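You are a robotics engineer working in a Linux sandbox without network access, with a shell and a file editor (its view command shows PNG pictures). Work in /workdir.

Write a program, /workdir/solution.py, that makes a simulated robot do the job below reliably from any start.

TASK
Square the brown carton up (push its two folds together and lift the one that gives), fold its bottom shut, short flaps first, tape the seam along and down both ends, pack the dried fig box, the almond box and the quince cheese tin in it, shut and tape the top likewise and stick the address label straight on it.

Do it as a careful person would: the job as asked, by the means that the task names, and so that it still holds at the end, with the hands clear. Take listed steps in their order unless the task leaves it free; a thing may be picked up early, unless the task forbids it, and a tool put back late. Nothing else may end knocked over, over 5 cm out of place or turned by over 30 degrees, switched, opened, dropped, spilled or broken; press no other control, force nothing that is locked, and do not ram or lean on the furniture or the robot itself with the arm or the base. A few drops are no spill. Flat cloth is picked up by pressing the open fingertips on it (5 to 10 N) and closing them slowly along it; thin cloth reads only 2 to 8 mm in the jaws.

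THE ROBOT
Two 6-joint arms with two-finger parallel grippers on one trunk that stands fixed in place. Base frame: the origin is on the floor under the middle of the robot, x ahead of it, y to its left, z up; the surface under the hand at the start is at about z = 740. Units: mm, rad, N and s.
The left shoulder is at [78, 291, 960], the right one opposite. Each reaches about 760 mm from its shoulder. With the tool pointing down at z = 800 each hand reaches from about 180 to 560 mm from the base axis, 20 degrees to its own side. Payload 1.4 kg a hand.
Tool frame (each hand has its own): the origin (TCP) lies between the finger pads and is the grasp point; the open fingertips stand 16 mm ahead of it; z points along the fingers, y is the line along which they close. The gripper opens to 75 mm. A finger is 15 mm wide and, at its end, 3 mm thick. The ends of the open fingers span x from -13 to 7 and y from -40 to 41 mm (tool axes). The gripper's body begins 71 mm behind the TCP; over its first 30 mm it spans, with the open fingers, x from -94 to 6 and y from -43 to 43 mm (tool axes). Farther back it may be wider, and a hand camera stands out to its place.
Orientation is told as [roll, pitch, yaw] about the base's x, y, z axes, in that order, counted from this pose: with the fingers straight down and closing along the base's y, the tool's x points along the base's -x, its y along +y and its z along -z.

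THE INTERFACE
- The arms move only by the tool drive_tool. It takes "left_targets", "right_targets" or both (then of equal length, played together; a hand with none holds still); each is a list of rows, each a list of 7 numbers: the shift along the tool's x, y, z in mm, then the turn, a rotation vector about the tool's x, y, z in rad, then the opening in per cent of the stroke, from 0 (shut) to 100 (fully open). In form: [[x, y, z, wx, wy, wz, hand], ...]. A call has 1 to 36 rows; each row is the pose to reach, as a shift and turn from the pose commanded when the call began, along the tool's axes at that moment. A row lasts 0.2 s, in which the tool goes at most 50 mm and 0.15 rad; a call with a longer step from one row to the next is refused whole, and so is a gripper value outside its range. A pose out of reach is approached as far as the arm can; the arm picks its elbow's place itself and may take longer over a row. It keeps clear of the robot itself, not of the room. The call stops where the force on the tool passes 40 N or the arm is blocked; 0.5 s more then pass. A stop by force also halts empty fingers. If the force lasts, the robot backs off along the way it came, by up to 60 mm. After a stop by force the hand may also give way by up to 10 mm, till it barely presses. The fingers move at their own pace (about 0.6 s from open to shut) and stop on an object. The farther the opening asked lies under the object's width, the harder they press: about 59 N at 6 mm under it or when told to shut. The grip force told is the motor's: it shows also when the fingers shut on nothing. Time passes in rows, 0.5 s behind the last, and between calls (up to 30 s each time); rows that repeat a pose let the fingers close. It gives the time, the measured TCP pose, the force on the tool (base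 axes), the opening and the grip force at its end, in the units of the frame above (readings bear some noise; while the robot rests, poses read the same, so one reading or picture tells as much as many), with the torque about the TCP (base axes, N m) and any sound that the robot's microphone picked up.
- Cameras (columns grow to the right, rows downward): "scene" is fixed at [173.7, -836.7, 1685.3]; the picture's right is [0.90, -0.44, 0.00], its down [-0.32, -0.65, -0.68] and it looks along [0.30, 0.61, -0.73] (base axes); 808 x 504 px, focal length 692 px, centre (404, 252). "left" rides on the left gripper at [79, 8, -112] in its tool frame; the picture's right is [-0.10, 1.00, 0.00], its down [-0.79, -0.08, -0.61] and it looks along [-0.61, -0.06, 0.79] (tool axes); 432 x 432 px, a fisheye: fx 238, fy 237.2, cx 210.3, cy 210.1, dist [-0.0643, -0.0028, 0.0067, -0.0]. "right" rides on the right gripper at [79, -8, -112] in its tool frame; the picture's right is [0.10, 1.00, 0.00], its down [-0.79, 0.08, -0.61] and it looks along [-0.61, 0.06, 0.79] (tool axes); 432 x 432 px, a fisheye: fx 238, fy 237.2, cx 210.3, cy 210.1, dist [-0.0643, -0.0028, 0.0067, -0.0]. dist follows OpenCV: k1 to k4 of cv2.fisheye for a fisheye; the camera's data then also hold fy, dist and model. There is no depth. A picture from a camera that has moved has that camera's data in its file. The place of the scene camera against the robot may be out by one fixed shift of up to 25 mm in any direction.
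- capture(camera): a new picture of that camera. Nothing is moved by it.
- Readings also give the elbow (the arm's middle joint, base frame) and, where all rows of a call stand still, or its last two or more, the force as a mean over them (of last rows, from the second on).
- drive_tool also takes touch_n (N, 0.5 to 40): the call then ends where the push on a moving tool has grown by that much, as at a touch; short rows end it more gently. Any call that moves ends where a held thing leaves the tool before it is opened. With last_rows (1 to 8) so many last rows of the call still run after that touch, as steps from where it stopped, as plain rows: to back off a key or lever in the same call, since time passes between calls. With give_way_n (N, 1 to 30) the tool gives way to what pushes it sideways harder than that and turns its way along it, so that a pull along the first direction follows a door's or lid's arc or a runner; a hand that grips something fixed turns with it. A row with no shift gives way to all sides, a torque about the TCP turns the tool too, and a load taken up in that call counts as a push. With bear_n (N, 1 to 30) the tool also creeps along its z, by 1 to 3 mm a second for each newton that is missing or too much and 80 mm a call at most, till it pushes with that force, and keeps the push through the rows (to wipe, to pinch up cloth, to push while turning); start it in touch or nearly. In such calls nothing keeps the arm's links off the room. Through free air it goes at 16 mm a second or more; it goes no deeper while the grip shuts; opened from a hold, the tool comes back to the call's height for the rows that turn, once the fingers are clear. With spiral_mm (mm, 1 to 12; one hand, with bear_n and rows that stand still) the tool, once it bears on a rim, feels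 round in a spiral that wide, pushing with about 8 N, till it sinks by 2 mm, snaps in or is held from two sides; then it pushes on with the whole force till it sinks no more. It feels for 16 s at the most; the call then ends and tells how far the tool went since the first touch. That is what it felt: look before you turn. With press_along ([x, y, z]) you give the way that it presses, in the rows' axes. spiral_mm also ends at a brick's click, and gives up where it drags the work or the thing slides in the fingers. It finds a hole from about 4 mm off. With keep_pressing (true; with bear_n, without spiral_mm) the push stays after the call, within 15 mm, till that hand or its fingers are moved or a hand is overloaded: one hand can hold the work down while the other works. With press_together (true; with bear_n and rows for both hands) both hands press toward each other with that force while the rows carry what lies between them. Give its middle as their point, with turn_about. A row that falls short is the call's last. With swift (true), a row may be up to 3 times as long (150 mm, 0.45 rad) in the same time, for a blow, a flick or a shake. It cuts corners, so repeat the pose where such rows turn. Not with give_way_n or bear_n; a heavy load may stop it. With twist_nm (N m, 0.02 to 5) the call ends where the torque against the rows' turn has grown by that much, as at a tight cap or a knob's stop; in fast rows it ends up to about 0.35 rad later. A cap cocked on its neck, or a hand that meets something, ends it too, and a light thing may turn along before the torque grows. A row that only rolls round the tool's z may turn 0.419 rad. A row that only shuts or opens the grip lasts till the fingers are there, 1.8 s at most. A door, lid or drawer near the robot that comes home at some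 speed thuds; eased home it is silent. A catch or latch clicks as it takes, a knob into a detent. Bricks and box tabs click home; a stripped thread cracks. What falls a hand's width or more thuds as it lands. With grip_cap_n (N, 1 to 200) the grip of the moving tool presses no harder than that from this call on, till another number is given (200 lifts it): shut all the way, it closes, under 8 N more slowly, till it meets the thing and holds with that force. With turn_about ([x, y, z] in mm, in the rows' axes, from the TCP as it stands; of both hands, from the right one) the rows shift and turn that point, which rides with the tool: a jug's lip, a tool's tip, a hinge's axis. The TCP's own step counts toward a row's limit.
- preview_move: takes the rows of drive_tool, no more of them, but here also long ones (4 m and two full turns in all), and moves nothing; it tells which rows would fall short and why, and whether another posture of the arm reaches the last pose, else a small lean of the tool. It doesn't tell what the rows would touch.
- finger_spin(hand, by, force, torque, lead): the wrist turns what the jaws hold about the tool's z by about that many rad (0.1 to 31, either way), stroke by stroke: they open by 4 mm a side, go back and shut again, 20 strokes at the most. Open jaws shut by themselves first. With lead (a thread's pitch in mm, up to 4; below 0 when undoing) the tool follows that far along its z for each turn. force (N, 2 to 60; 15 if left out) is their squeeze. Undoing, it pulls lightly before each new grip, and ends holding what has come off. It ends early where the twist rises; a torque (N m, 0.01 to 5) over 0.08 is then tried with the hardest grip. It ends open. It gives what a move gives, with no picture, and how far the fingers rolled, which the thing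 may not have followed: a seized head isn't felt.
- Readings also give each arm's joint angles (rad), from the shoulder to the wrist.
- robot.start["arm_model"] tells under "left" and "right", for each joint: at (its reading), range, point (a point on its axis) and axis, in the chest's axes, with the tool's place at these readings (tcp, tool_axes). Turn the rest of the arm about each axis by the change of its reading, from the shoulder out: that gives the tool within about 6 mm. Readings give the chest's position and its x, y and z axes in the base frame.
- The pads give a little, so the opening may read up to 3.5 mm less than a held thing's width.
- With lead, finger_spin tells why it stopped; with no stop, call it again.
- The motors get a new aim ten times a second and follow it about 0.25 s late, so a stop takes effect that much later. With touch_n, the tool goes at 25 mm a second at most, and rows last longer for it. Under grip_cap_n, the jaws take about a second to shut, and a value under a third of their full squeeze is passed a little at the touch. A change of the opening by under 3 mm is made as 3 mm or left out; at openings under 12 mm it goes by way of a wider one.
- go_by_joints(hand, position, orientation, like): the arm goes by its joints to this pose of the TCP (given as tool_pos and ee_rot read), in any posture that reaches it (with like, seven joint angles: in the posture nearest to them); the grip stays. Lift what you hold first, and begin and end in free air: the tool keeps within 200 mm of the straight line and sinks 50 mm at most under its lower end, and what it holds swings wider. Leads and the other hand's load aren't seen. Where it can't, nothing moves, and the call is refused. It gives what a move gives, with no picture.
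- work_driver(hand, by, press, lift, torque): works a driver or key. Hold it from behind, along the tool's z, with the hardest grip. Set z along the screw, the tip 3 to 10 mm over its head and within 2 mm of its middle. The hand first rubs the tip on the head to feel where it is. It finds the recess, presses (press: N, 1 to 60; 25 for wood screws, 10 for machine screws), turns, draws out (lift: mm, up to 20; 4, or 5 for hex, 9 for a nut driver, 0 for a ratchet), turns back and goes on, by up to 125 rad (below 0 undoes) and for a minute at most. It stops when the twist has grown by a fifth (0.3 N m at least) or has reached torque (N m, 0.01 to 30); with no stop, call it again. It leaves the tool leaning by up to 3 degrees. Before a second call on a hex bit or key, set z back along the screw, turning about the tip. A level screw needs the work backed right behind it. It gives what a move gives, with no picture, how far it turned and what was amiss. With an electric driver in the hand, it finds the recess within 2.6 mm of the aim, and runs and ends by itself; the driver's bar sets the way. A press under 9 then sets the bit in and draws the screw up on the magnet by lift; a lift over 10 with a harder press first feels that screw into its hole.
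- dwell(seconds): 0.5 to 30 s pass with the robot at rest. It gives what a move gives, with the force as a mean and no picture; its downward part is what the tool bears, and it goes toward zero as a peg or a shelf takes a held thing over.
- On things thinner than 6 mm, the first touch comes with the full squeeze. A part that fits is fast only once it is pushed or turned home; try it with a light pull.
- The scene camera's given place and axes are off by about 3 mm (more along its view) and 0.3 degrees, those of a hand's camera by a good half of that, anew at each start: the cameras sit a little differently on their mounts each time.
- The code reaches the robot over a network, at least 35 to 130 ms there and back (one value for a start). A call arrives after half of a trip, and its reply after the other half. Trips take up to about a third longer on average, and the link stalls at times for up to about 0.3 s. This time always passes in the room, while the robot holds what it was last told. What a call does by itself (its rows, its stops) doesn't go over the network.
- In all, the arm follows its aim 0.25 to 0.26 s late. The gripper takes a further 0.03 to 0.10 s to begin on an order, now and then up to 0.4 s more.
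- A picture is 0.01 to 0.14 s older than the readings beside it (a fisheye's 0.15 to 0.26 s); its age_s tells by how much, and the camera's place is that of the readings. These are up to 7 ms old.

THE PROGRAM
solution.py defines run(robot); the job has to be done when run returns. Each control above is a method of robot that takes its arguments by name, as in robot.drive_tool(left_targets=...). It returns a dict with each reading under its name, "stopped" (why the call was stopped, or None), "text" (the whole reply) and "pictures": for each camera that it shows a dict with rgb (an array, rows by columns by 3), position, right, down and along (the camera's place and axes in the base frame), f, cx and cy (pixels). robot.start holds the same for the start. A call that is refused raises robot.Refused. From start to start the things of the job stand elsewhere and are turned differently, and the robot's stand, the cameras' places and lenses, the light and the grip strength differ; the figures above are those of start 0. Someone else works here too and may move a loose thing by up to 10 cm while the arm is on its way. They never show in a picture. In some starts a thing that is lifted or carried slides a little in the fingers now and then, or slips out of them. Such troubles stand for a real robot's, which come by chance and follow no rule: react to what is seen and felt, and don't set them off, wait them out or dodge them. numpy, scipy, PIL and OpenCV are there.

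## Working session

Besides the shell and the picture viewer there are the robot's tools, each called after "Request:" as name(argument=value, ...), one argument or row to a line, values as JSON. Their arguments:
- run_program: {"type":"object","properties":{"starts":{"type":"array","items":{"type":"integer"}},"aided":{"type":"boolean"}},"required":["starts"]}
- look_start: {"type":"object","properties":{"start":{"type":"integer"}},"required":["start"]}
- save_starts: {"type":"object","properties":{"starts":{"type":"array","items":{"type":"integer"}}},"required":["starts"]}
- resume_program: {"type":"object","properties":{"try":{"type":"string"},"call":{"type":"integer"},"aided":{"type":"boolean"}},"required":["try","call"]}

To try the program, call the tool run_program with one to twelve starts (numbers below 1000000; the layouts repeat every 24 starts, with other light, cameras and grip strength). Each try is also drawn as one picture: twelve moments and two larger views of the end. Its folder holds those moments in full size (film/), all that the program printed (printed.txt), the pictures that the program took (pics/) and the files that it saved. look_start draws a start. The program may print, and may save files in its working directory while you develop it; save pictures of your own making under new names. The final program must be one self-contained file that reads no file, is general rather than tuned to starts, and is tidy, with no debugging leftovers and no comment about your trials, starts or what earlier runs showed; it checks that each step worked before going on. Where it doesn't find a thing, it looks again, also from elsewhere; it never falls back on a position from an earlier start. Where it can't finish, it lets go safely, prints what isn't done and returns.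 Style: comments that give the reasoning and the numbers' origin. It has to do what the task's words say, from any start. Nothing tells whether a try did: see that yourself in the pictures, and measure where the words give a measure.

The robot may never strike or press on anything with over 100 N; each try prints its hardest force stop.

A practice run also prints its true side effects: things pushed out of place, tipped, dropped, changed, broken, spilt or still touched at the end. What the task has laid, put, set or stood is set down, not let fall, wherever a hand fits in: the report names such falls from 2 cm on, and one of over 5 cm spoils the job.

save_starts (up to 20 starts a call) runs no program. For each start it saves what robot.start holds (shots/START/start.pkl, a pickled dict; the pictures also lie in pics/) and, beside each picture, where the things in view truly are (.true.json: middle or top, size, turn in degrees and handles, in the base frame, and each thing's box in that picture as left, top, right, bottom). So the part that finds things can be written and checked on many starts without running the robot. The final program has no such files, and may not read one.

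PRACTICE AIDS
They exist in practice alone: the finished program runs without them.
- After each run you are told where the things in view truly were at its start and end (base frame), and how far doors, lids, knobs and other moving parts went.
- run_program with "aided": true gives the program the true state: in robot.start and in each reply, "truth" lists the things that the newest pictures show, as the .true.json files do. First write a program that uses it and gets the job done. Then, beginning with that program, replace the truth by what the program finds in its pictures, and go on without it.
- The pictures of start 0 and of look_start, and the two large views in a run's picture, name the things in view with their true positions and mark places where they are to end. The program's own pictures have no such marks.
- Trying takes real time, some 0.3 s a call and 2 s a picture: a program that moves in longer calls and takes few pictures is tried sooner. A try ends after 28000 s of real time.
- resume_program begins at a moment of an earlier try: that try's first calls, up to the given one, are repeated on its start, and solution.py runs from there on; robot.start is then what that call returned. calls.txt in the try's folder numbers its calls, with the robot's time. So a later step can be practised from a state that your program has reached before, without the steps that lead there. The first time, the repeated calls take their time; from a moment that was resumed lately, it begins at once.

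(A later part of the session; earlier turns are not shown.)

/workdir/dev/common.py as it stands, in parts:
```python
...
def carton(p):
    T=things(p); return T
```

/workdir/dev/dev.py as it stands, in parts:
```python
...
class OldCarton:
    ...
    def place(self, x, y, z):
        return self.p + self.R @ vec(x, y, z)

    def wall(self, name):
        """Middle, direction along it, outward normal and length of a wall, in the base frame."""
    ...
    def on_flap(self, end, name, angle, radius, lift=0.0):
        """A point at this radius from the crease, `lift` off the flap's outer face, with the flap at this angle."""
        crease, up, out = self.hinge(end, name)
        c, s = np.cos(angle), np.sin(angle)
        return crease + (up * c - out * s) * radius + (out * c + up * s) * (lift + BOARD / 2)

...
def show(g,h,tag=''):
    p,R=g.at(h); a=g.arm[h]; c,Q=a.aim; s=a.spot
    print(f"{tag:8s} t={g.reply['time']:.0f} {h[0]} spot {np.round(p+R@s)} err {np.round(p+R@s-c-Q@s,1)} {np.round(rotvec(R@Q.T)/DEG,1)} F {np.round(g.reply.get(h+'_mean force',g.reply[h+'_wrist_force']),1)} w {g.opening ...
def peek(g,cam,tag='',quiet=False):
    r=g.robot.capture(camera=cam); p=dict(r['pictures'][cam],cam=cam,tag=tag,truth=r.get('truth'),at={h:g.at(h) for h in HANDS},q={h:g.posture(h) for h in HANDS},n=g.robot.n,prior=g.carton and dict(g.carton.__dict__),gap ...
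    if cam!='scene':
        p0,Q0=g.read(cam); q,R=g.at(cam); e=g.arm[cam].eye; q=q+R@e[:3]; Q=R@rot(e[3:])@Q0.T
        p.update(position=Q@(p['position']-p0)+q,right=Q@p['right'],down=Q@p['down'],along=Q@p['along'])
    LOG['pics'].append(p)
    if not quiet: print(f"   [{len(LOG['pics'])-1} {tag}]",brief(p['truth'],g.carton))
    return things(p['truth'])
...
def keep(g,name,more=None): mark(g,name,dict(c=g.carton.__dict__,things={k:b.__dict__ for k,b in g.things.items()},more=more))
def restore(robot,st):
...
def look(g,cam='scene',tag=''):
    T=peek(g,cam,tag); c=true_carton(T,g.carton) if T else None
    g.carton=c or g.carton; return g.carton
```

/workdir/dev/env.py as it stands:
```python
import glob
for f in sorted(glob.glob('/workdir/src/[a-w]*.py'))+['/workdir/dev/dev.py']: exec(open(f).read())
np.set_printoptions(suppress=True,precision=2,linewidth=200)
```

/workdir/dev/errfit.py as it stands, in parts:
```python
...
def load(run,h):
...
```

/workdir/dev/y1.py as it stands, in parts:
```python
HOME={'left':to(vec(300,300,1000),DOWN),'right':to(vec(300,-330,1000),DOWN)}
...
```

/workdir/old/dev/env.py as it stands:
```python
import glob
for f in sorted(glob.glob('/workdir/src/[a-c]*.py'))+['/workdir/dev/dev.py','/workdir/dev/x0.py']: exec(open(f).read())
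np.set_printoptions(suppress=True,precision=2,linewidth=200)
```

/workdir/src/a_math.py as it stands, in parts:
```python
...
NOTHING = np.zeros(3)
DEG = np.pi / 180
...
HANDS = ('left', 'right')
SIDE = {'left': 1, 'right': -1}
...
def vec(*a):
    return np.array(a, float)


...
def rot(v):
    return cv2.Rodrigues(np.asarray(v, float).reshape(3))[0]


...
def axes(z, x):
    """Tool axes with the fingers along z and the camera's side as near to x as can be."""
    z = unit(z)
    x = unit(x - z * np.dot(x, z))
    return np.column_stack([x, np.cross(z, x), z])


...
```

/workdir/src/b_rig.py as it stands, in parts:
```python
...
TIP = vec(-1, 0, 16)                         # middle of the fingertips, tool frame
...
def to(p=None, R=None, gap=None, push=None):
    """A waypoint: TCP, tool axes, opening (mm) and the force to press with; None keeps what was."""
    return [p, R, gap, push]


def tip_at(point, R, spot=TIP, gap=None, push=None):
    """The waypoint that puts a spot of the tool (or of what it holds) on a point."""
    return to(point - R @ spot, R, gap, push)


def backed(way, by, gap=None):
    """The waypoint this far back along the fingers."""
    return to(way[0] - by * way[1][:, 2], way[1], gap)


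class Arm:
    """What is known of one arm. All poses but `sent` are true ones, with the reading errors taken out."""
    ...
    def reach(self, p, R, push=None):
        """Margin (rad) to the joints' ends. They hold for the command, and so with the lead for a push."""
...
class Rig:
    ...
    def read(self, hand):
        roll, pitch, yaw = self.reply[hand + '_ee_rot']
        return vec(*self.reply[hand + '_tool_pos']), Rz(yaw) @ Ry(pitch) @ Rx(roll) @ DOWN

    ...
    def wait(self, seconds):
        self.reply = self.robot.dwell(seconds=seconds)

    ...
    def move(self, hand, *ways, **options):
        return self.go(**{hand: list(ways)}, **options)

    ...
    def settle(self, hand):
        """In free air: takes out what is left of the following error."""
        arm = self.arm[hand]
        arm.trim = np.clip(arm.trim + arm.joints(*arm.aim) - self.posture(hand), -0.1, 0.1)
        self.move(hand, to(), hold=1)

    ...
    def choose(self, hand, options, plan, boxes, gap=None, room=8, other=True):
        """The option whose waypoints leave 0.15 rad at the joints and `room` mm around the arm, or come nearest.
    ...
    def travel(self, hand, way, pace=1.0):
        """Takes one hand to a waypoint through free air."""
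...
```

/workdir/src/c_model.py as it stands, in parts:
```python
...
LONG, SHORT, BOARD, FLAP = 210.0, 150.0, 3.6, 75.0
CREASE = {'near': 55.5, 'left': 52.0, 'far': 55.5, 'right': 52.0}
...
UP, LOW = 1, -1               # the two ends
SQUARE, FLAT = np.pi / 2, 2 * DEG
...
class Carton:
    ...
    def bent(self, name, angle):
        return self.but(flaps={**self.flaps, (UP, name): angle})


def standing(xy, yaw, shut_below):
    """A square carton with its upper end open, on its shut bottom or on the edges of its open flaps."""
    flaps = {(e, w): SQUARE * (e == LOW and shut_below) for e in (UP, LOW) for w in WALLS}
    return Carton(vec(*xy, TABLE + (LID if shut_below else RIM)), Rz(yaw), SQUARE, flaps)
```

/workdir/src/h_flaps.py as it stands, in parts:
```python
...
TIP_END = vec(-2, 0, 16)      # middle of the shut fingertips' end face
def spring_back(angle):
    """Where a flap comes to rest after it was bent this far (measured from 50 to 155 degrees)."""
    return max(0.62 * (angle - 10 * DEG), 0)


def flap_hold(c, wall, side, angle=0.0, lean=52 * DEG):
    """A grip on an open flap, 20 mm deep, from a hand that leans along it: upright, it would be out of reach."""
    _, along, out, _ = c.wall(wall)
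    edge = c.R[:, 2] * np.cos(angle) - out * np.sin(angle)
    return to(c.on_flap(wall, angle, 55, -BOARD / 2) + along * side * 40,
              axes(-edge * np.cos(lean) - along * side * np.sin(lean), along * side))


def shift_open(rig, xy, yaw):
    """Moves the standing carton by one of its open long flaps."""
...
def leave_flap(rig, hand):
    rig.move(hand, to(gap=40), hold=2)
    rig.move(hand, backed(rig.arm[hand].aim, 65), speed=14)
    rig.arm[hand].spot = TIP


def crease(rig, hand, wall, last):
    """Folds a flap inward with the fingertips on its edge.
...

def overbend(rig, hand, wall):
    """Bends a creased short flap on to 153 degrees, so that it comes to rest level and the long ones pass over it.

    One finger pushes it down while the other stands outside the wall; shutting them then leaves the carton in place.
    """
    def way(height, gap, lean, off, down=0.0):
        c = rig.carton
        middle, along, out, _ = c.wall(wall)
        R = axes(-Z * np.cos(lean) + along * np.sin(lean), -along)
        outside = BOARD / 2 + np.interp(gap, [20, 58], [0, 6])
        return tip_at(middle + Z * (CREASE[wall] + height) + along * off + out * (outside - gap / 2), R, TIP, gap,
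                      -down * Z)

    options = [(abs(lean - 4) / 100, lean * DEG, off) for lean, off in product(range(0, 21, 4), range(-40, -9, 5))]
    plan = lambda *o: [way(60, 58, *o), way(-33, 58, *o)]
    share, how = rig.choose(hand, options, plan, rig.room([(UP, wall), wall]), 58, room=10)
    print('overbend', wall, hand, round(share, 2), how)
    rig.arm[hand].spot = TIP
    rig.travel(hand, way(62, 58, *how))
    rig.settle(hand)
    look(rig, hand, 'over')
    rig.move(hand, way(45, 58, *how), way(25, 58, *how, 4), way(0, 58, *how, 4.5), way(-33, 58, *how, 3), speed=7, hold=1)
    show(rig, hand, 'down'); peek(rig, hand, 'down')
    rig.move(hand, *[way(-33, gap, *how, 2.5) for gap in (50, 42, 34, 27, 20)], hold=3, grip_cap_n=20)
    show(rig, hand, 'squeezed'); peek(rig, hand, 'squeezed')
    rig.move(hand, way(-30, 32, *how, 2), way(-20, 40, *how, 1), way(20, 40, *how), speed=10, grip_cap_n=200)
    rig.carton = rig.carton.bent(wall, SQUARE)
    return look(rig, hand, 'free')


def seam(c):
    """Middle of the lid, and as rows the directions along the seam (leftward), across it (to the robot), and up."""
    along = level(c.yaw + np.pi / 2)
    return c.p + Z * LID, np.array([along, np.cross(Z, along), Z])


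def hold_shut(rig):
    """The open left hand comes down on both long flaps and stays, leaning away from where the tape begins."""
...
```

```bash
cd /workdir && python3 - <<'E'
import pickle,glob
d=pickle.load(open(glob.glob(f'/workdir/runs/047*')[0]+'/log.pkl','rb'))
for l in d['log']:
    if l['n'] in (50,52,54,69,71): print(l['n'],l['kw'],l['r']['text'][:900],'\n')
T=d['pics'][6]['truth']
T=T.get('things',T) if isinstance(T,dict) else T
for x in T:
    if 'right bottom' in x['name'] or 'right wall' in x['name']: print(x)
E
cat dev/x0.py
```

```text
50 {} time: 118.2
left_tool_pos: [325.2, 255.3, 1000.4]
left_ee_rot: [-0.028, -0.058, 0.03]
left_wrist_force: [1.4, 0.1, 0.7]
left_moment: [0.0, -0.04, -0.02]
left_grip_width: 0.0
left_grasp_force: 43.2
left_joint angles: [0.131, 0.098, 0.0, 1.634, 1.347, 1.553, 0.159]
left_elbow: [104.9, 293.9, 1223.0]
right_tool_pos: [389.4, -69.3, 898.1]
right_ee_rot: [-0.052, -0.208, -0.269]
right_wrist_force: [0.8, 0.1, 3.6]
right_moment: [0.03, 0.04, -0.03]
right_grip_width: 57.8
right_grasp_force: 0.2
right_joint angles: [0.607, 0.553, 0.0, 1.422, 1.072, 1.763, 0.873]
right_elbow: [189.8, -208.9, 1185.1]
right joints allow a turn about the tool's z of: [1.047, -2.967]
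chest position: [-0.0, -0.0, 960.0]
chest axes: [[1.0, 0.0, 0.0], [0.0, 1.0, 0.0], [0.0, 0.0, 1.0]] 

52 {'grip_cap_n': 20} time: 120.5
left_tool_pos: [325.2, 255.4, 1000.4]
left_ee_rot: [-0.028, -0.058, 0.03]
left_wrist_force: [1.1, -0.9, 0.1]
left_mean force: [1.44, -0.37, 0.1]
left_moment: [0.0, -0.02, -0.03]
left_grip_width: 0.0
left_grasp_force: 43.0
left_joint angles: [0.131, 0.098, 0.0, 1.634, 1.347, 1.553, 0.159]
left_elbow: [104.9, 293.9, 1223.0]
right_tool_pos: [386.5, -82.5, 894.9]
right_ee_rot: [-0.045, -0.195, -0.265]
right_wrist_force: [6.3, 7.1, 2.6]
right_mean force: [3.07, 3.46, 1.23]
right_moment: [-0.03, -0.02, -0.08]
right_grip_width: 30.8
right_grasp_force: 2.5
right_joint angles: [0.579, 0.518, 0.0, 1.491, 1.038, 1.747, 0.841]
right_elbow: [186.1, -216.9, 1188.9]
right joints allow a turn about the tool's z of: [1.222, -2.967]
chest position: [-0.0, -0.0, 960.0]
chest axes: [[1.0, 0.0, 0.0], [0.0, 1.0, 0.0], [0.0, 0.0, 1.0]] 

54 {'grip_cap_n': 200} time: 122.7
left_tool_pos: [325.2, 255.4, 1000.4]
left_ee_rot: [-0.028, -0.058, 0.03]
left_wrist_force: [2.0, -0.4, -0.2]
left_moment: [0.03, -0.05, -0.04]
left_grip_width: 0.0
left_grasp_force: 42.8
left_joint angles: [0.131, 0.098, 0.0, 1.635, 1.347, 1.553, 0.159]
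left_elbow: [104.9, 293.9, 1223.0]
right_tool_pos: [386.0, -75.8, 947.0]
right_ee_rot: [-0.065, -0.19, -0.26]
right_wrist_force: [-1.1, -1.8, -2.6]
right_moment: [0.06, -0.02, 0.01]
right_grip_width: 40.9
right_grasp_force: 0.1
right_joint angles: [0.597, 0.531, 0.0, 1.262, 1.272, 1.756, 0.857]
right_elbow: [187.0, -213.0, 1187.9]
right joints allow a turn about the tool's z of: [1.047, -2.967]
chest position: [-0.0, -0.0, 960.0]
chest axes: [[1.0, 0.0, 0.0], [0.0, 1.0, 0.0], [0.0, 0.0, 1.0]] 

69 {} time: 152.2
left_tool_pos: [410.8, 93.0, 906.3]
left_ee_rot: [-0.017, -0.181, -0.242]
left_wrist_force: [0.7, -1.0, 4.4]
left_moment: [0.09, 0.0, 0.03]
left_grip_width: 58.3
left_grasp_force: 1.1
left_joint angles: [0.517, 0.543, 0.0, 1.408, 1.011, 1.604, 0.271]
left_elbow: [196.1, 223.0, 1186.1]
right_tool_pos: [293.6, -327.4, 997.3]
right_ee_rot: [0.041, 0.083, 0.012]
right_wrist_force: [2.2, 0.2, 0.9]
right_moment: [-0.04, -0.03, -0.04]
right_grip_width: 40.9
right_grasp_force: 0.0
right_joint angles: [-0.115, 0.106, 0.0, 1.663, 1.461, 1.539, -0.127]
right_elbow: [108.0, -305.0, 1222.9]
left joints allow a turn about the tool's z of: [2.443, -1.745]
chest position: [-0.0, -0.0, 960.0]
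chest axes: [[1.0, 0.0, 0.0], [0.0, 1.0, 0.0], [0.0, 0.0, 1.0]] 

71 {'grip_cap_n': 20} time: 154.6
left_tool_pos: [417.5, 108.9, 913.6]
left_ee_rot: [-0.026, -0.199, -0.243]
left_wrist_force: [5.4, -3.3, 4.7]
left_mean force: [4.15, -3.29, 4.66]
left_moment: [0.11, -0.06, 0.02]
left_grip_width: 47.1
left_grasp_force: 9.7
left_joint angles: [0.475, 0.513, 0.0, 1.426, 1.004, 1.592, 0.227]
left_elbow: [193.2, 232.2, 1189.9]
right_tool_pos: [293.5, -327.4, 997.3]
right_ee_rot: [0.041, 0.083, 0.012]
right_wrist_force: [2.3, -0.2, 0.7]
right_mean force: [1.62, 0.29, 0.27]
right_moment: [-0.02, 0.04, -0.02]
right_grip_width: 40.9
right_grasp_force: 0.1
right_joint angles: [-0.115, 0.105, 0.0, 1.663, 1.461, 1.539, -0.127]
right_elbow: [108.0, -305.0, 1222.9]
left joints allow a turn about the tool's z of: [2.269, -1.745]
chest position: [-0.1, -0.0, 960.0]
chest axes: [[1.0, 0.0, 0.0001], [0.0, 1.0, 0.0], [-0.0001, 0.0, 1.0]] 

{'name': 'brown carton right bottom flap', 'centre': [427.0, -78.0, 890.0], 'handles': [[408.0, -57.0, 864.0]], 'moves': 'turns', 'axis': [-0.96, 0.29, 0.0], 'pivot': [422.0, -96.0, 923.0], 'now': 150.1, 'shut_open': [90.0, 0.0]}
{'name': 'brown carton right wall', 'centre': [422.0, -96.0, 871.0], 'moves': 'turns', 'axis': [0.0, 0.0, 1.0], 'pivot': [350.0, -73.0, 871.0], 'now': 85.3, 'shut_open': [90.0, 0.0]}
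DRY=False
FIXED=[Box((353,113,758),Rz(-84*DEG),(100,52,36)),Box((417,288,757),Rz(-80*DEG),(85,50,34)),Box((385,-385,762),np.eye(3),(52,52,44)),Box((621,200,777),np.eye(3),(120,120,76)),Box((514,-466,769),Rz(10*DEG),(310,130,58)),Box((950,-50,870),np.eye(3),(260,440,265))]
class W: c=None; fixed=FIXED
def room(): return W.fixed+(W.c.boxes() if W.c else [])
def see(g,cam,tag,expect=None):
    T=peek(g,cam,tag); c=true_carton(T,W.c) if T else None
    W.c=c or expect or W.c; return W.c
def square(g):
    c=W.c; A=c.R
    RL=A@axes(vec(np.sin(40*DEG),0,-np.cos(40*DEG)),Y); pin=vec(-3,2.5*np.sign((A.T@RL)[0,1]),16)
    lip=lambda x,z: c.place(-RIM+x,-15,-75+z)
    low=vec(-3,-14.5,16); g.arm['left'].spot=pin; g.arm['right'].spot=low
    def fold(t,r=141,x=-110,out=3.5):
        f=np.clip((t/DEG-60)/60,0,1); R=A@Rz(20*DEG*f)@Rx(35*DEG)@Rz(-25*DEG*f)@DOWN
        return tip_at(c.place(x,-105-r*np.cos(t),-75-out+r*np.sin(t)),R,low)
    g.travel('left',tip_at(lip(0,45),RL,pin,gap=0)); w=fold(0,160); g.travel('right',to(w[0]+70*Z,w[1],25))
    g.go(left=[tip_at(lip(2,8),RL,pin)],right=[to(w[0]+5*Z)],speed=9)
    g.move('left',tip_at(lip(3.5,-.5),RL,pin),speed=2,hold=2); g.move('left',to(push=A@vec(2,0,-14)),hold=1); show(g,'left','pin')
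    g.move('right',fold(0,158,out=5.5),fold(0,141,out=5.5),speed=3,hold=1)
    g.move('right',*[fold(t*DEG) for t in range(5,40,5)],speed=4); see(g,'right','35')
    g.move('right',*[fold(t*DEG,141 if t<100 else 136) for t in range(40,138,5)],speed=8,hold=2); show(g,'right'); see(g,'right','145')
    g.move('right',*[fold(t*DEG,136) for t in range(130,80,-5)],speed=10)
    g.shift('right',A@vec(0,-15,50),speed=12); see(g,'right','free',c.copy(skew=np.pi/2))
    g.move('left',to(push=np.zeros(3)),to(g.arm['left'].aim[0]+A@vec(-40,0,50)),speed=12)
    for h in HANDS: g.arm[h].spot=TIP
EDGE=vec(6,0,15)
def pinch_way(h,mid,axis,half,alpha,gamma=65*DEG,gap=None,force=None):
    out=axis*SIDE[h]; fwd=np.cross(axis,Z); d=fwd*np.sin(alpha)-Z*np.cos(alpha)
    R=axes(d*np.cos(gamma)-out*np.sin(gamma),-out)
    return tip_at(mid+out*half,R,EDGE,gap,None if force is None else -out*force)
def tumble(g,c,off,xy,yaw1=0,a0=56*DEG,turn=np.pi/2,F=11,gap=50,gamma=65*DEG):
    mid=(c.wall('front')[0]+c.wall('back')[0])/2+off; axis=c.R[:,2]*np.sign(c.R[1,2]); half=SHORT/2+BOARD
    both=lambda *a,**k:{h:[pinch_way(h,*a,gamma=gamma,**k)] for h in HANDS}
    for h in HANDS:
        g.arm[h].spot=EDGE; g.travel(h,pinch_way(h,mid+Z*15,axis,half+30,a0,gamma,gap=gap))
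    g.go(**both(mid,axis,half+12,a0),speed=12); g.go(**both(mid,axis,half,a0),speed=3); g.go(**both(mid,axis,half,a0,force=F),hold=1)
    show(g,'left','pinch'); show(g,'right')
    ways={h:[] for h in HANDS}; pts=np.vstack([b.corners() for b in c.boxes()])-mid; yaw=heading(axis)-np.pi/2
    Q=lambda t:Rz(yaw1*np.clip(2.5*t-1.5,0,1))@Ry(np.clip(t,0,1)*turn)@Rz(-yaw*min(1,5*t)); low=lambda t:-(pts@Q(t).T)[:,2].min()
    for t in np.linspace(0,1,13):
        m=mid+(vec(*xy,0)-mid)*min(1,2.5*t); m[2]=TABLE+max(low(t),low(t+.04))+18
        for h in HANDS: ways[h].append(pinch_way(h,m,Q(t)@axis,half,a0-t*turn,gamma,force=F))
    g.go(**{h:w[:7] for h,w in ways.items()},speed=10,turn=.07,hold=1); show(g,'left','up'); show(g,'right'); peek(g,'scene','half')
    g.go(**{h:w[7:] for h,w in ways.items()},speed=10,turn=.07,hold=1); show(g,'left','up'); show(g,'right'); peek(g,'scene','turned')
    m[2]=TABLE+low(1); a=a0-turn; ax=Q(1)@axis
    g.go(**both(m-2*Z,ax,half,a,force=F),speed=4,hold=1); show(g,'left','down'); show(g,'right'); peek(g,'scene','down')
    g.go(**both(m,ax,half,a,force=0)); g.go(**both(m,ax,half+25,a),speed=6)
    for h in HANDS: g.arm[h].spot=TIP
    W.c=c.copy(p=m+Q(1)@(c.p-mid),R=Q(1)@c.R); return see(g,'scene','lying')
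def stand_pose(xy,psi,end='bottom'):
    "that end up, left wall toward heading psi"
    x=Z*END[end]; y=level(psi); return Carton(vec(*xy,TABLE+(RIM if end=='bottom' else LID)),np.column_stack([x,y,np.cross(x,y)]))
def flap_grip(c,end,w,ang,r=55,beta=0,cam=-1,along=0,gap=None):
    crease,up,out=c.hinge(end,w); d=up*np.cos(ang)-out*np.sin(ang); y=c.wall(w)[1]
    if w in('front','back'): y=c.R[:,1]
    return to(crease+d*r+y*along,axes(-d*np.cos(beta)+y*np.sin(beta),y*cam),gap)
def lowest(c): return min(b.corners()[:,2].min() for b in c.boxes())
def stand_up(g,c,end,goal,h='right',b=52*DEG,sag=-3*DEG,peeks=True,tilt=25*DEG,along=0):
    g.arm[h].spot=np.zeros(3)
    w=flap_grip(c,end,'back',-tilt,along=along,beta=b,gap=50); w0=flap_grip(c,end,'back',-3*DEG,along=along,beta=b); w[0]=w0[0]+8*Z
    g.travel(h,to(w0[0]-c.R[:,0]*48*-END[end],w[1],50)); g.move(h,to(w0[0]),speed=10); g.move(h,to(w[0],gap=0),hold=4); show(g,h,'grip')
    e=flap_grip(goal,end,'back',sag,along=along,beta=b); spin=rotvec(w[1].T@e[1]); ways=[to(w[0]+Z*50)]
    pts=(np.vstack([x.corners() for x in c.boxes()])-w0[0])@w0[1]
    for t in np.linspace(0,1,9)[1:]:
        R=w[1]@rot(spin*t); p=w[0]+(e[0]-w[0])*t; p[2]=TABLE+28-(pts@R[2]).min(); ways.append(to(p,R))
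    for k in range(0,9,3):
        g.move(h,*ways[k:k+3],speed=12,turn=.08,hold=2)
        if peeks: show(g,h,'way'); peek(g,'left' if k<6 else 'right','way')
    g.move(h,to(e[0]),speed=5,hold=1); show(g,h,'down')
    g.move(h,flap_grip(goal,end,'back',0,along=along,beta=b),speed=5,turn=.06,hold=1); show(g,h,'down'); see(g,'right','upright',goal)
ROLLER=vec(107,-61,0)
GUN_BALLS=np.array([(r*np.cos(a),r*np.sin(a),0,30) for r,n in((28,7),) for a in np.arange(n)*2*np.pi/n]+[(u,-25,0,17) for u in(-70,-100,-125,-150,-175)]+[(u,-50,w,15) for u in(55,80,105) for w in(-14,14)])
def gun_truth(T):
    t=T['red tape gun']; R=Rz(t['yaw']*DEG); return vec(*t['centre'])+R@vec(36.5,8,0),R
def gun_grip(lam,cam,u,w=-6): return vec(u,-25,w),axes(vec(np.sin(lam),0,-np.cos(lam)),cam*vec(-np.cos(lam),0,-np.sin(lam)))
def gun_way(pose,grip,up=0,gap=None): return to(pose[0]+pose[1]@grip[0]+Z*up,pose[1]@grip[1],gap)
def gun_hold(g,grip):
    a=g.arm['right']; f=lambda p:(p-grip[0])@grip[1]
    a.held=np.c_[f(GUN_BALLS[:,:3]),GUN_BALLS[:,3]]; a.load=(5,f(vec(0,-15,0))); a.spot=f(ROLLER); a.width=22
def drop(g,h):
    a=g.arm[h]; a.held=a.load=a.width=None; a.spot=TIP
def gun_box(pose): return Box(pose[0]+pose[1]@vec(-36.5,-8,0),pose[1],(310,130,58))
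def gun_take(g,pose,grip):
    h='right'; g.travel(h,gun_way(pose,grip,70,50)); g.move(h,gun_way(pose,grip),speed=12,hold=1); show(g,h,'at gun'); g.move(h,to(gap=0),hold=4); gun_hold(g,grip); W.fixed[4]=Box((0,0,0),np.eye(3),(1,1,1))
    g.move(h,gun_way(pose,grip,45),speed=10,hold=1); show(g,h,'lifted')
def gun_put(g,pose,grip):
    h='right'; g.travel(h,gun_way(pose,grip,45)); g.move(h,gun_way(pose,grip,2),speed=7); drop(g,h); g.move(h,to(),hold=1); g.move(h,to(gap=50),hold=2); W.fixed[4]=gun_box(pose); g.move(h,gun_way(pose,grip,70),speed=20)
def gunR(T,th):
    u=-np.cos(th)*Z+np.sin(th)*T; v=-np.sin(th)*Z-np.cos(th)*T; return np.column_stack([u,v,np.cross(u,v)])
def roller_at(point,T,th,grip,push=None):
    G=gunR(T,th); return to(point+G@(grip[0]-ROLLER),G@grip[1],None,push)
def move_box(g,i,xy,yaw,h='left'):
    b=W.fixed[i]; a=heading(b.R[:,0]); sw=heading(b.centre-mount(h)); a=sw+wrap(a-sw,np.pi); R=Rz(a)@DOWN; p=vec(*b.centre[:2],762)
    g.travel(h,to(p+Z*70,R,75)); g.move(h,to(p),speed=15,hold=1); g.grip(h,0,25); g.arm[h].width=52; show(g,h,'box'); g.move(h,to(p+Z*70))
    q=vec(*xy,762); g.move(h,to(q+Z*70,Rz(yaw)@DOWN),to(q+Z*15)); g.move(h,to(q),speed=5,hold=1); g.grip(h,75); g.arm[h].width=None; g.move(h,to(q+Z*70))
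    W.fixed[i]=Box(vec(*xy,b.centre[2]),Rz(yaw),b.half*2)
def keep(g,name): mark(g,name,dict(c=W.c.__dict__,fixed=[b.__dict__ for b in W.fixed],more=getattr(W,'more',None)))
def restore(robot,st):
    g=dev_rig(robot,st,room); e=st['extra']; W.c=Carton(0,0); W.c.__dict__.update(e['c']); W.more=e['more']
    for b,d in zip(W.fixed,e['fixed']): b.__dict__.update(d)
    return g
ENDS=np.array([(6,0,16),(-10,0,16)])
def press_way(c,end,w,a,lean,cam,r=58,lift=0,gap=None,side=0,yaw=0):
    "fingertips on the flap's outer face; tool leans outward; cam=+1 camera outward"
    crease,up,out=c.hinge(end,w); R=Rz(yaw)@axes(-up*np.cos(lean)-out*np.sin(lean),cam*(out*np.cos(lean)-up*np.sin(lean)))
    n=out*np.cos(a)+up*np.sin(a); P=c.on_flap(end,w,a,r,lift)+c.wall(w)[1]*side
    p=P-R@TIP; return to(p-n*((p+ENDS@R.T-P)@n).min(),R,gap)
def lean_for(a,cam): return np.interp(a/DEG,[0,90,135],[55,35,35] if cam>0 else [50,15,-2])*DEG
def held_pose(g,h,end,b=52*DEG,along=-40):
    "the square carton that hangs on the hand, stood on the table"
    p,R=g.at(h); y=unit(vec(-R[1,1],R[0,1],0)); y=y*np.sign(y@R[:,2]); c=stand_pose((0,0),heading(y),end)
    c.p[:2]+=(p-flap_grip(c,end,'back',0,along=along,beta=b)[0])[:2]; return c
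def bend(g,c,end,jobs,angles,look='left',gain=.9,top=14):
    "jobs: hand -> (wall, way(a)); force feedback"
    F={h:0*Z for h in jobs}; a0=angles[0]
    for a in angles[1:]:
        ways={}
        for h,(w,way) in jobs.items():
            ways[h]=[]
            for t in (.5,1):
                x=way(a0+(a-a0)*t); x[3]=rot(np.cross(c.hinge(end,w)[2],c.hinge(end,w)[1])*(a-a0)*t*DEG*(h==next(iter(jobs))))@F[h]; ways[h].append(x)
        g.go(**ways,speed=7); a0=a; s=f'{a:4.0f}'
        for h,(w,way) in jobs.items():
            f=g.feel(h); F[h]=g.arm[h].push+gain*(f-g.arm[h].push); F[h]*=min(1,top/max(norm(F[h]),1e-6))
            _,up,out=c.hinge(end,w); n=out*np.cos(a*DEG)+up*np.sin(a*DEG)
            s+=f"  {h[0]} Fn {-f@n:.1f} F {np.round(f,1)} err {np.round(g.point(h)-g.arm[h].aim[0]-g.arm[h].aim[1]@TIP)}"
        print(s)
        if look and (a in(30,35,60,90) or a==angles[-1]): peek(g,look,f'{a}')

def hold_way(c,end,w,s,ang=0,b=52*DEG,off=40,r=55,gap=None):
    "s=+-1: the hand leans toward s*(carton y) (long flaps)"
    crease,up,out=c.hinge(end,w); d=up*np.cos(ang)-out*np.sin(ang); y=c.R[:,1 if w in('front','back') else 2]*s
    return to(crease+d*r+y*off,axes(-d*np.cos(b)-y*np.sin(b),y),gap)
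def hung(g,h,c,end,w,s,off=40):
    p,R=g.at(h); y=unit(vec(-R[1,1],R[0,1],0)); y=y*np.sign(y@c.R[:,1]); n=stand_pose((0,0),heading(y),end)
    n.p[:2]+=(p-hold_way(n,end,w,s,off=off)[0])[:2]; n.flaps=dict(c.flaps); return n
def take_flap(g,h,c,end,w,s,off=40):
    x=hold_way(c,end,w,s,off=off); g.arm[h].spot=0*Z; g.travel(h,to(x[0]+45*Z,x[1],45)); g.move(h,to(x[0]),speed=10); g.move(h,to(gap=0),hold=4); show(g,h,'flap')
def leave_flap(g,h):
    g.move(h,to(gap=40),hold=2); g.shift(h,40*Z-20*g.arm[h].aim[1][:,2],speed=14); g.arm[h].spot=TIP
def fold_short(g,h,c,end,w,near,yaw,top=150,dwell=0,again=0,d=70,first=0):
    def way(a,**k):
        x=press_way(c,end,w,a*DEG,np.interp(a,[0,90,150],[60,30,20])*DEG,1,yaw=yaw,**k); x[0]=x[0]+c.hinge(end,near)[2]*(75-d); return x
    g.travel(h,way(first,lift=25,gap=0)); g.move(h,way(first,lift=2),speed=6)
    bend(g,c,end,{h:(w,way)},[a for a in (0,10,20,35,50,70,90,110,130) if first<=a<top]+[top,top],h,top=9)
    if dwell: g.wait(dwell); peek(g,h,'dwelt')
    for _ in range(again):
        P=g.arm[h].push; x=[way(a,lift=3) for a in (130,110,90,70)]; x[0][3]=0*Z; g.move(h,*x,speed=12); peek(g,h,'up'); x=[way(a) for a in (90,110,130,top)]; x[-1][3]=P; g.move(h,*x,speed=10,hold=2); peek(g,h,'again')
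    back=[way(a,lift=3) for a in np.linspace(top,top*.4,5)[1:]]+[way(top*.3,lift=20)]
    back[0][3]=0*Z; g.move(h,*back,speed=12); c.flaps[end,w]=.6*(top-10)*DEG; W.c=c; see(g,h,'free')
def swing(g,h,c,end,w,s,goal,lift=6):
    a=heading(c.R[:,1]); turn=wrap(heading(goal.R[:,1])-a); ways=[]
    for t in np.linspace(0,1,9):
        x=hold_way(stand_pose((c.p+(goal.p-c.p)*t)[:2],a+turn*t,end),end,w,s); ways.append(to(x[0]+lift*Z,x[1]))
    g.move(h,*ways,x,speed=12,turn=.09,hold=1); W.c=goal.copy(flaps=dict(c.flaps)); return hung(g,h,W.c,end,w,s)
HOME={'left':to(vec(330,260,1000),DOWN),'right':to(vec(330,-260,1000),DOWN)}
def seam_frame(c,end):
    "middle of the lid, direction toward the far end, direction to the left; which long wall is on the left"
    mid=(c.wall('front')[0]+c.wall('back')[0])/2+Z*LID; far=c.R[:,1]*np.sign(c.R[0,1]); left=np.cross(Z,far)
    wl='front' if c.hinge(end,'front')[2]@left>0 else 'back'
    return mid,far,left,{'left':wl,'right':'back' if wl=='front' else 'front'}




def edge_way(c,end,w,a,lean,along=0,lift=0,V=0,H=0,gap=None,pitch=0,cam=1):
    "fingertip end on the flap's outer top corner"
    crease,up,out=c.hinge(end,w); y=c.wall(w)[1]; far=y*np.sign(y[0])
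    R=rot(np.cross(far,Z)*pitch)@axes(-up*np.cos(lean)-out*np.sin(lean),cam*(out*np.cos(lean)-up*np.sin(lean)))
    return tip_at(c.on_flap(end,w,a*DEG,FLAP)+far*along+Z*lift-R@vec(-1,0,0)*0,R,vec(-2,0,16),gap,-Z*V-out*H)
def crease_long(g,h,c,end,w,lean=18*DEG,along=-10,pitch=0,look=True):
    a0=c.flaps[end,w]/DEG; way=lambda a,**k:edge_way(c,end,w,a,lean,along,pitch=pitch,**k)
    g.travel(h,way(a0,lift=18,gap=0)); g.move(h,way(a0,lift=1),speed=5,hold=1); show(g,h,'edge'); g.move(h,way(a0,V=8),hold=1); show(g,h,'edge')
    V=lambda a:np.interp(a,[0,35,60,90],[9,9,7.5,4.5]); H=lambda a:np.interp(a,[0,15,60,90],[0,1.2,.5,0])
    for A in ([8,15,22],[30,38,45],[53,60,68],[75,82,88,91]):
        g.move(h,*[way(a,V=V(a),H=H(a)) for a in A],speed=6,hold=1); show(g,h,f'{A[-1]}'); print('    feel',g.feel(h))
        if look: peek(g,h,f'{A[-1]}')
    g.move(h,way(80,V=2),way(65,lift=3),way(50,lift=8),way(45,lift=25),speed=10); c.flaps[end,w]=50*DEG; W.c=c; return see(g,h,'free')
def straddle(g,c,end,at=-35,pitch=33*DEG,F=14,wide=60,gap=40,h='left'):
    mid,far,left,ws=seam_frame(c,end); R=axes(-Z*np.cos(pitch)+far*np.sin(pitch),-far); spot=vec(6,0,16); g.arm[h].spot=spot
    way=lambda z,gap=None,F=0:tip_at(mid+far*at+Z*z,R,spot,gap,-Z*F)
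    g.travel(h,way(68,wide)); g.move(h,way(40),speed=8); g.move(h,way(28,F=6),way(18,F=11),speed=4,hold=1); show(g,h,'straddle'); peek(g,'right','half')
    g.move(h,way(8,gap,F=13),way(0,F=F),speed=4,hold=2); show(g,h,'straddle'); print(g.feel(h))
    for w in ws.values(): c.flaps[end,w]=90*DEG
    W.c=c; return see(g,'right','shut')

def get_gun(g):
    h='right'; pose=(vec(514,-466,769)+Rz(10*DEG)@vec(36.5,8,0),Rz(10*DEG)); g1=gun_grip(10*DEG,1,-105)
    gun_take(g,pose,g1)
    R=Rz(62*DEG); pose2=(vec(450,-510,769)-R@vec(-105,-25,0),R); gun_put(g,pose2,g1)
    T=peek(g,h,'put',True)
    if 'red tape gun' in T: pose2=gun_truth(T)
    g2=gun_grip(8*DEG,-1,-80); gun_take(g,pose2,g2); return g2
def tape_way(c,end,s,th,grip,F=0,off=0):
    "roller s mm along the wrap from the far edge's start (negative: down the far wall); each corner counts 20 mm"
    mid,far,left,ws=seam_frame(c,end); T=-far; a=LONG/2+BOARD; r=12.5+off
    if s<0: P,n=mid-T*a+Z*s,-T
    elif s<20: t=s/20*np.pi/2; P,n=mid-T*a,-T*np.cos(t)+Z*np.sin(t)
    elif s<20+2*a: P,n=mid+T*(s-20-a),Z
    elif s<40+2*a: t=(s-20-2*a)/20*np.pi/2; P,n=mid+T*a,Z*np.cos(t)+T*np.sin(t)
    else: P,n=mid+T*a-Z*(s-40-2*a),T
    return roller_at(P+n*r,T,th*DEG,grip,-n*F)
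def tapeinfo(T):
    for k,v in T.items():
        if 'tape' in k: print('     ',{a:b for a,b in v.items() if a not in('box','size','name')},k)

def tape(g,c,end,g2,down=50):
    h='right'; mid,far,left,ws=seam_frame(c,end); T=-far; a=LONG/2+BOARD; S=np.array([T,left,Z]); r=12.5
    fix=np.zeros(3)
    def at(): return S@(g.point(h,g.arm[h].spot)-mid)
    def go(*pts,free=(1,1,1),tag='',speed=5):
        "pts: (t,z,th,Ft,Fz); feedback on the free axes"
        nonlocal fix
        ok=g.move(h,*[roller_at(mid+S.T@(vec(t,0,z)+fix),T,th*DEG,g2,T*Ft+Z*Fz) for t,z,th,Ft,Fz in pts],speed=speed,turn=.06,hold=1)
        t,z=pts[-1][:2]; e=at()-vec(t,0,z); R=g.at(h)[1]@g.arm[h].aim[1].T
        print(f'{tag:6s} t={g.reply["time"]:.0f} at {np.round(at(),1)} err {np.round(e,1)} rot {np.round(S@rotvec(R)/DEG,1)} feel {np.round(S@g.feel(h),1)} fix {np.round(fix)}')
        fix=fix-.8*e*free; return ok
    go((-a-r,-down,0,0,0),free=(0,1,1),tag='touch',speed=4); go((-a-r,-down,0,4,0),free=(0,1,1),tag='press')
    go((-a-r,-down/2,0,4,.7),free=(0,1,1),tag='up'); go((-a-r,-4,0,4,.7),free=(0,1,1),tag='up')
    for k in range(8):
        go((-a-r+3*k,2+3*k,0,4,.7),free=(0,1,0),tag='edge')
        if at()[0]>-a-2 or (DRY and k==2): break
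    peek(g,'scene','edge',True); t=at()[0]; fix[2]=0; fix[0]=0
    go((t+5,r,0,1,-6),free=(1,1,0),tag='top')
    go((-a+40,r,0,1,-7),free=(1,1,0),tag='top'); go((-a+75,r,-5,1,-7),free=(1,1,0),tag='top'); peek(g,'scene','top')
    g.move('left',to(push=0*Z),to(g.arm['left'].aim[0]+35*Z),speed=10); peek(g,'left','let go'); g.move('left',to(g.arm['left'].aim[0]+150*left+40*Z),speed=25)
    for t,th in ((0,-15),(35,-28),(70,-42),(a-14,-52)): go((t,r,th,1,-7),free=(1,1,0),tag='top')
    peek(g,'scene','top'); W.fix=fix; return go,at
def rehold(g,c,end,at=35,F=12):
    mid,far,left,ws=seam_frame(c,end); d=unit(left-.3*far); R=axes(-Z*np.cos(25*DEG)-d*np.sin(25*DEG),d); spot=vec(6,0,16); h='left'; g.arm[h].spot=spot
    P=mid+far*at+left*10; g.travel(h,tip_at(P+Z*25,R,spot,40)); g.move(h,tip_at(P,R,spot),speed=6); g.move(h,to(push=-F*Z),hold=1); show(g,h,'rehold'); peek(g,h,'rehold')
def taper(g,c,end,g2,fix):
    h='right'; mid,far,left,ws=seam_frame(c,end); T=-far; S=np.array([T,left,Z]); fix=np.array(fix,float)
    def at(): return S@(g.point(h,g.arm[h].spot)-mid)
    def go(*pts,free=(1,1,1),tag='',speed=5):
        ok=g.move(h,*[roller_at(mid+S.T@(vec(t,0,z)+fix),T,th*DEG,g2,T*Ft+Z*Fz) for t,z,th,Ft,Fz in pts],speed=speed,turn=.06,hold=1)
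        t,z=pts[-1][:2]; e=at()-vec(t,0,z); R=g.at(h)[1]@g.arm[h].aim[1].T
        print(f'{tag:6s} t={g.reply["time"]:.0f} at {np.round(at(),1)} err {np.round(e,1)} rot {np.round(S@rotvec(R)/DEG,1)} feel {np.round(S@g.feel(h),1)} fix {np.round(fix)}')
        fix[:]=np.clip(fix-.8*e*free,-12,12); return ok
    return go,at,fix
```

```bash
cd /workdir && cat > /tmp/s1.py <<'E'
exec(open('/workdir/dev/env.py').read())
arms={h:Arm(h) for h in HANDS}
def way(c,wall,angle,lean,pitch,camera,off,down=0):
    _, along, out, _ = c.wall(wall)
    R = rot(out * pitch) @ axes(-Z * np.cos(lean) - out * np.sin(lean), camera * out)
    return tip_at(c.on_flap(wall, angle, FLAP) + along * off, R, TIP_END, None, -down * Z)
for x in (390,425):
  for y,yaw in ((-50,10),(-120,10),(-200,10),(0,-8),(100,10),(0,30),(-50,30),(50,30),(0,45),(0,60),(0,-30),(0,-45)):
    c=standing((x,y),yaw*DEG,False); s=f'{x} {y} {yaw}: '
    for h in HANDS:
        out=[]
        for P in (12,24,36):
            best=None
            for lean in range(20,-41,-4):
                ok=[(min(arms[h].reach(w[0],w[1],w[3]) for w in [way(c,'far',a*DEG,lean*DEG,p*DEG,cam,off,9) for a in (0,45)]),p,cam,off) for p in (-P,P) for cam in (1,-1) for off in (-80,-40,0,40,80)]
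                m=max(ok)
                if m[0]>0.08: best=(lean,)+m[1:]; break
            out.append(best)
        s+=f' {h[0]} {out}'
    print(s)
E
python3 /tmp/s1.py
```

```text
390 -50 10:  l [(-16, -12, -1, 80), (-4, -24, -1, 80), (8, -36, -1, 80)] r [(-16, 12, -1, -80), (-12, 24, -1, -40), (-8, 36, -1, 40)]
390 -120 10:  l [(-24, -12, -1, 80), (-8, -24, -1, 80), (4, -36, -1, 80)] r [(-16, 12, -1, -40), (-12, 24, -1, 40), (-8, 36, -1, 80)]
390 -200 10:  l [None, (-20, -24, 1, 40), (-4, -36, -1, 80)] r [(-12, 12, -1, 40), (-8, 24, -1, 80), (-8, 36, -1, 80)]
390 0 -8:  l [(-20, -12, -1, 80), (-12, -24, -1, 80), (-8, -36, -1, 40)] r [(-12, 12, -1, -80), (-4, 24, -1, -80), (4, 36, -1, -80)]
390 100 10:  l [(-8, -12, -1, 80), (-4, -24, -1, 40), (4, -36, -1, 0)] r [(-28, 12, -1, -80), (-24, 24, -1, -80), (-16, 36, -1, -80)]
390 0 30:  l [(0, -12, -1, 80), (16, -24, -1, 80), (20, -36, -1, 80)] r [(-28, 12, -1, -40), (-24, 24, -1, 0), (-20, 36, -1, 80)]
390 -50 30:  l [(0, -12, 1, 80), (20, -24, -1, 80), (20, -36, -1, 80)] r [(-24, 12, -1, 40), (-20, 24, -1, 80), (-16, 36, -1, 80)]
390 50 30:  l [(0, -12, -1, 80), (16, -24, -1, 80), (20, -36, -1, 40)] r [(-32, 12, -1, -80), (-28, 24, -1, -40), (-28, 36, -1, 0)]
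390 0 45:  l [(20, -12, -1, 80), (20, -24, -1, 80), (20, -36, -1, 40)] r [(-28, 12, -1, 80), (-28, -24, -1, -80), (-24, -36, -1, -80)]
390 0 60:  l [(20, -12, -1, 80), (20, -24, -1, 80), (20, -36, -1, 80)] r [(-24, -12, -1, 80), (-24, -24, -1, 0), (-20, -36, -1, -40)]
390 0 -30:  l [(-28, -12, -1, 40), (-24, -24, -1, 0), (-20, -36, -1, -80)] r [(0, 12, -1, -80), (16, 24, -1, -80), (20, 36, -1, -80)]
390 0 -45:  l [(-28, -12, -1, -80), (-28, 24, -1, 80), (-24, 36, -1, 80)] r [(20, 12, -1, -80), (20, 24, -1, -80), (20, 36, -1, -40)]
425 -50 10:  l [(-20, -12, -1, 80), (-8, -24, -1, 80), (0, -36, -1, 80)] r [(-20, 12, -1, -80), (-20, 24, -1, -40), (-16, 36, -1, 0)]
425 -120 10:  l [(-32, -12, -1, 80), (-16, -24, -1, 80), (-4, -36, -1, 80)] r [(-20, 12, -1, -40), (-16, 24, -1, 40), (-12, 36, -1, 80)]
425 -200 10:  l [None, (-32, -24, -1, 80), (-16, -36, -1, 80)] r [(-16, 12, -1, 40), (-16, 24, -1, 80), (-12, 36, -1, 80)]
425 0 -8:  l [(-24, -12, -1, 80), (-20, -24, -1, 80), (-16, -36, -1, 80)] r [(-16, 12, -1, -80), (-8, 24, -1, -80), (0, 36, -1, -80)]
425 100 10:  l [(-12, -12, -1, 80), (-8, -24, -1, 80), (0, -36, -1, 40)] r [(-36, 12, -1, -80), (-28, 24, -1, -80), (-24, 36, -1, -80)]
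425 0 30:  l [(-4, -12, -1, 80), (12, -24, -1, 80), (20, -36, -1, 80)] r [(-32, 12, -1, -40), (-32, 24, -1, 0), (-28, 36, -1, 80)]
425 -50 30:  l [(-4, -12, 1, 80), (12, -24, -1, 80), (20, -36, -1, 80)] r [(-28, -12, -1, -80), (-28, 24, -1, 80), (-24, 36, -1, 80)]
425 50 30:  l [(-4, -12, -1, 80), (8, -24, -1, 80), (20, -36, -1, 80)] r [(-36, 12, -1, -80), (-36, 24, -1, -40), (-32, 36, -1, 0)]
425 0 45:  l [(12, -12, 1, 80), (20, -24, -1, 80), (20, -36, -1, 80)] r [(-32, -12, -1, 0), (-32, -24, -1, -40), (-28, -36, -1, -80)]
425 0 60:  l [(20, -12, -1, 80), (20, -24, -1, 80), (20, -36, -1, 80)] r [(-28, -12, -1, 80), (-28, -24, -1, 80), (-24, -36, -1, 0)]
425 0 -30:  l [(-32, -12, -1, 40), (-32, -24, -1, 0), (-28, -36, -1, -80)] r [(-4, 12, -1, -80), (12, 24, -1, -80), (20, 36, -1, -80)]
425 0 -45:  l [(-32, 12, -1, 0), (-32, 24, -1, 40), (-28, 36, -1, 80)] r [(12, 12, 1, -80), (20, 24, -1, -80), (20, 36, -1, -80)]
```

```bash
cd /workdir && python3 - <<'E'
import re
s=open('src/h_flaps.py').read()
a=s.index('def overbend'); b=s.index('def seam(')
s=s[:a]+'''def overbend(rig, hand, wall, last=16, dwell=0):
    """Bends a creased short flap on to 160 degrees, so that it comes to rest level and the long ones pass over it.

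    One finger pushes it down while the other stands outside the wall; shutting them then leaves the carton in place.
    """
    def way(height, inside, gap, lean, off, down=0.0):
        middle, along, out, _ = rig.carton.wall(wall)
        R = axes(-Z * np.cos(lean) + along * np.sin(lean), -along)
        return tip_at(middle + Z * (CREASE[wall] + height) + along * off - out * (inside - gap / 2), R, TIP, gap,
                      -down * Z)

    options = [(abs(lean - 4) / 100, lean * DEG, off) for lean, off in product(range(0, 21, 4), range(-40, -9, 5))]
    plan = lambda *o: [way(60, 38, 52, *o), way(-35, 38, 52, *o)]
    share, how = rig.choose(hand, options, plan, rig.room([(UP, wall), wall]), 52, room=10)
    print('overbend', wall, hand, round(share, 2), how)
    rig.arm[hand].spot = TIP
    rig.travel(hand, way(62, 38, 52, *how))
    rig.settle(hand)
    look(rig, hand, 'over')
    rig.move(hand, way(42, 38, 52, *how), way(25, 38, 52, *how, 5), way(0, 38, 52, *how, 6), way(-15, 38, 52, *how, 5),
             way(-35, 38, 42, *how, 3), speed=7, hold=1)
    show(rig, hand, 'down'); peek(rig, hand, 'down')
    rig.move(hand, *[way(-35, gap - 2, gap, *how, 2) for gap in np.linspace(42, last, 5)[1:]], hold=3)
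    show(rig, hand, 'squeezed'); print('   grasp', rig.reply[hand + '_grasp_force']); peek(rig, hand, 'squeezed')
    if dwell: rig.wait(dwell)
    rig.move(hand, way(-33, 28, 34, *how, 2), way(-20, 34, 44, *how, 1), way(25, 34, 44, *how), speed=10)
    rig.carton = rig.carton.bent(wall, SQUARE)
    return look(rig, hand, 'free')


def fold_long(rig, wall):
    """Bends a long flap down in a grip at its end. The push downward keeps the light carton from tipping."""
    def way(angle, side, lean, off, last, down=0.0):
        p, R, *_ = flap_hold(rig.carton, wall, side, angle, lean, off, 60)
        return to(p, R, None, -down * Z)

    first = rig.carton.flaps[UP, wall]
    plan = lambda *o: ([backed(way(first, *o), 55), backed(way(spring_back(o[-1]), *o), 55)]
                       + [way(a, *o, 8) for a in np.linspace(first, o[-1], 5)])
    boxes = rig.room([(UP, w) for w in (wall, 'left', 'right')])
    plans = [(*rig.choose(h, [((85 - last) / 40 + abs(lean - 60) / 200, SIDE[h], lean * DEG, off, last * DEG)
                              for lean, off, last in product(range(45, 81, 5), (70, 85), range(60, 86, 5))],
                          plan, boxes, 10, room=3, other=False), h) for h in HANDS]
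    print('long', wall, [(round(s, 2), o[0], round(o[1] / DEG), o[2], round(o[3] / DEG), h) for s, o, h in plans])
    share, how, hand = max(plans, key=lambda plan: plan[0] + plan[1][-1])
    rig.arm[hand].spot = NOTHING
    rig.travel(hand, backed(way(first, *how), 55, 40))
    first = look(rig, hand, 'flap').flaps[UP, wall]
    rig.move(hand, way(first, *how), speed=10)
    rig.move(hand, to(gap=0), hold=4)
    last = how[-1]
    for a, b in ((first, 25 * DEG), (25 * DEG, 50 * DEG), (50 * DEG, last)):
        rig.move(hand, *[way(t, *how, 8) for t in np.linspace(a, b, 4)], speed=8, turn=0.07, hold=1)
        show(rig, hand, 'long'); peek(rig, hand, 'long')
    rest = spring_back(last)
    rig.move(hand, *[way(t, *how, down) for t, down in zip(np.linspace(last, rest, 4), (6, 4, 2, 0))], speed=8)
    rig.carton = rig.carton.bent(wall, rest)
    rig.move(hand, to(gap=20), hold=2)
    rig.move(hand, backed(rig.arm[hand].aim, 55), speed=14)
    look(rig, hand, 'free')
    return hand


'''+s[b:]
s=s.replace("def flap_hold(c, wall, side, angle=0.0, lean=52 * DEG):","def flap_hold(c, wall, side, angle=0.0, lean=52 * DEG, off=40, radius=55):").replace("c.on_flap(wall, angle, 55, -BOARD / 2) + along * side * 40","c.on_flap(wall, angle, radius, -BOARD / 2) + along * side * off")
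open('src/h_flaps.py','w').write(s)
E
cat > dev/y2.py <<'E'
def exp(robot,st):
    g=restore(robot,st); g.carton=standing((430,0),-8*DEG,False)
    leave_flap(g,'right'); look(g,'right','left it')
    for h,w,last,dw in (('right','right',13,0),('left','left',24,20)):
        crease(g,h,w,90*DEG); overbend(g,h,w,last,dw); g.travel(h,HOME[h])
    g.wait(15); look(g,'scene','later')
    keep(g,'shorts')
    shift_open(g,vec(425,-50),10*DEG)
    g.travel('left',HOME['left'])
    for w in ('far','near'):
        h=fold_long(g,w); g.travel(h,HOME[h])
    keep(g,'longs')
    hold_shut(g); keep(g,'shut')
E
dev/B dev/y2.py 031 held
```

```text
crease right right 1 [14. 12.] [1, 0]
overbend right right 0.75 [0.20943951023931956, -40]
   grasp 0.0
Traceback (most recent call last):
  File "/workdir/dev/fake.py", line 34, in <module>
    spy=ns['Spy'](Fake()); ns['exp'](spy,pickle.loads(ns['ST']) if ns['ST'] else None)
                           ~~~~~~~~~^^^^^^^^^^^^^^^^^^^^^^^^^^^^^^^^^^^^^^^^^^^^^^^^^^
  File "<string>", line 947, in exp
NameError: name 'HOME' is not definedresume 031_start6 call 35
```

```bash
cd /workdir && echo "HOME={'left':to(vec(300,300,1000),DOWN),'right':to(vec(300,-330,1000),DOWN)}" >> dev/dev.py && dev/B dev/y2.py 031 held
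```

```text
crease right right 1 [14. 12.] [1, 0]
overbend right right 0.75 [0.20943951023931956, -40]
   grasp 0.0
   !! t=30 apart 253 reach {'r': 0.08} obst {'r': 202}
crease left left 1 [14. -6.] [-1, 0]
overbend left left 0.83 [0.13962634015954636, -30]
   grasp 0.1
== mark shorts call 26 t=98
shift [(1, ['near', 1], 'left'), (0.17338868071124244, ['near', -1], 'right')]
long far [(1, 1, 75, 85, 70, 'left'), (-333.33, -1, 60, 70, 85, 'right')]
long near [(0.13, 1, 80, 85, 65, 'left'), (-333.33, -1, 60, 70, 85, 'right')]
== mark longs call 55 t=167
== mark shut call 59 t=176resume 031_start6 call 35
```

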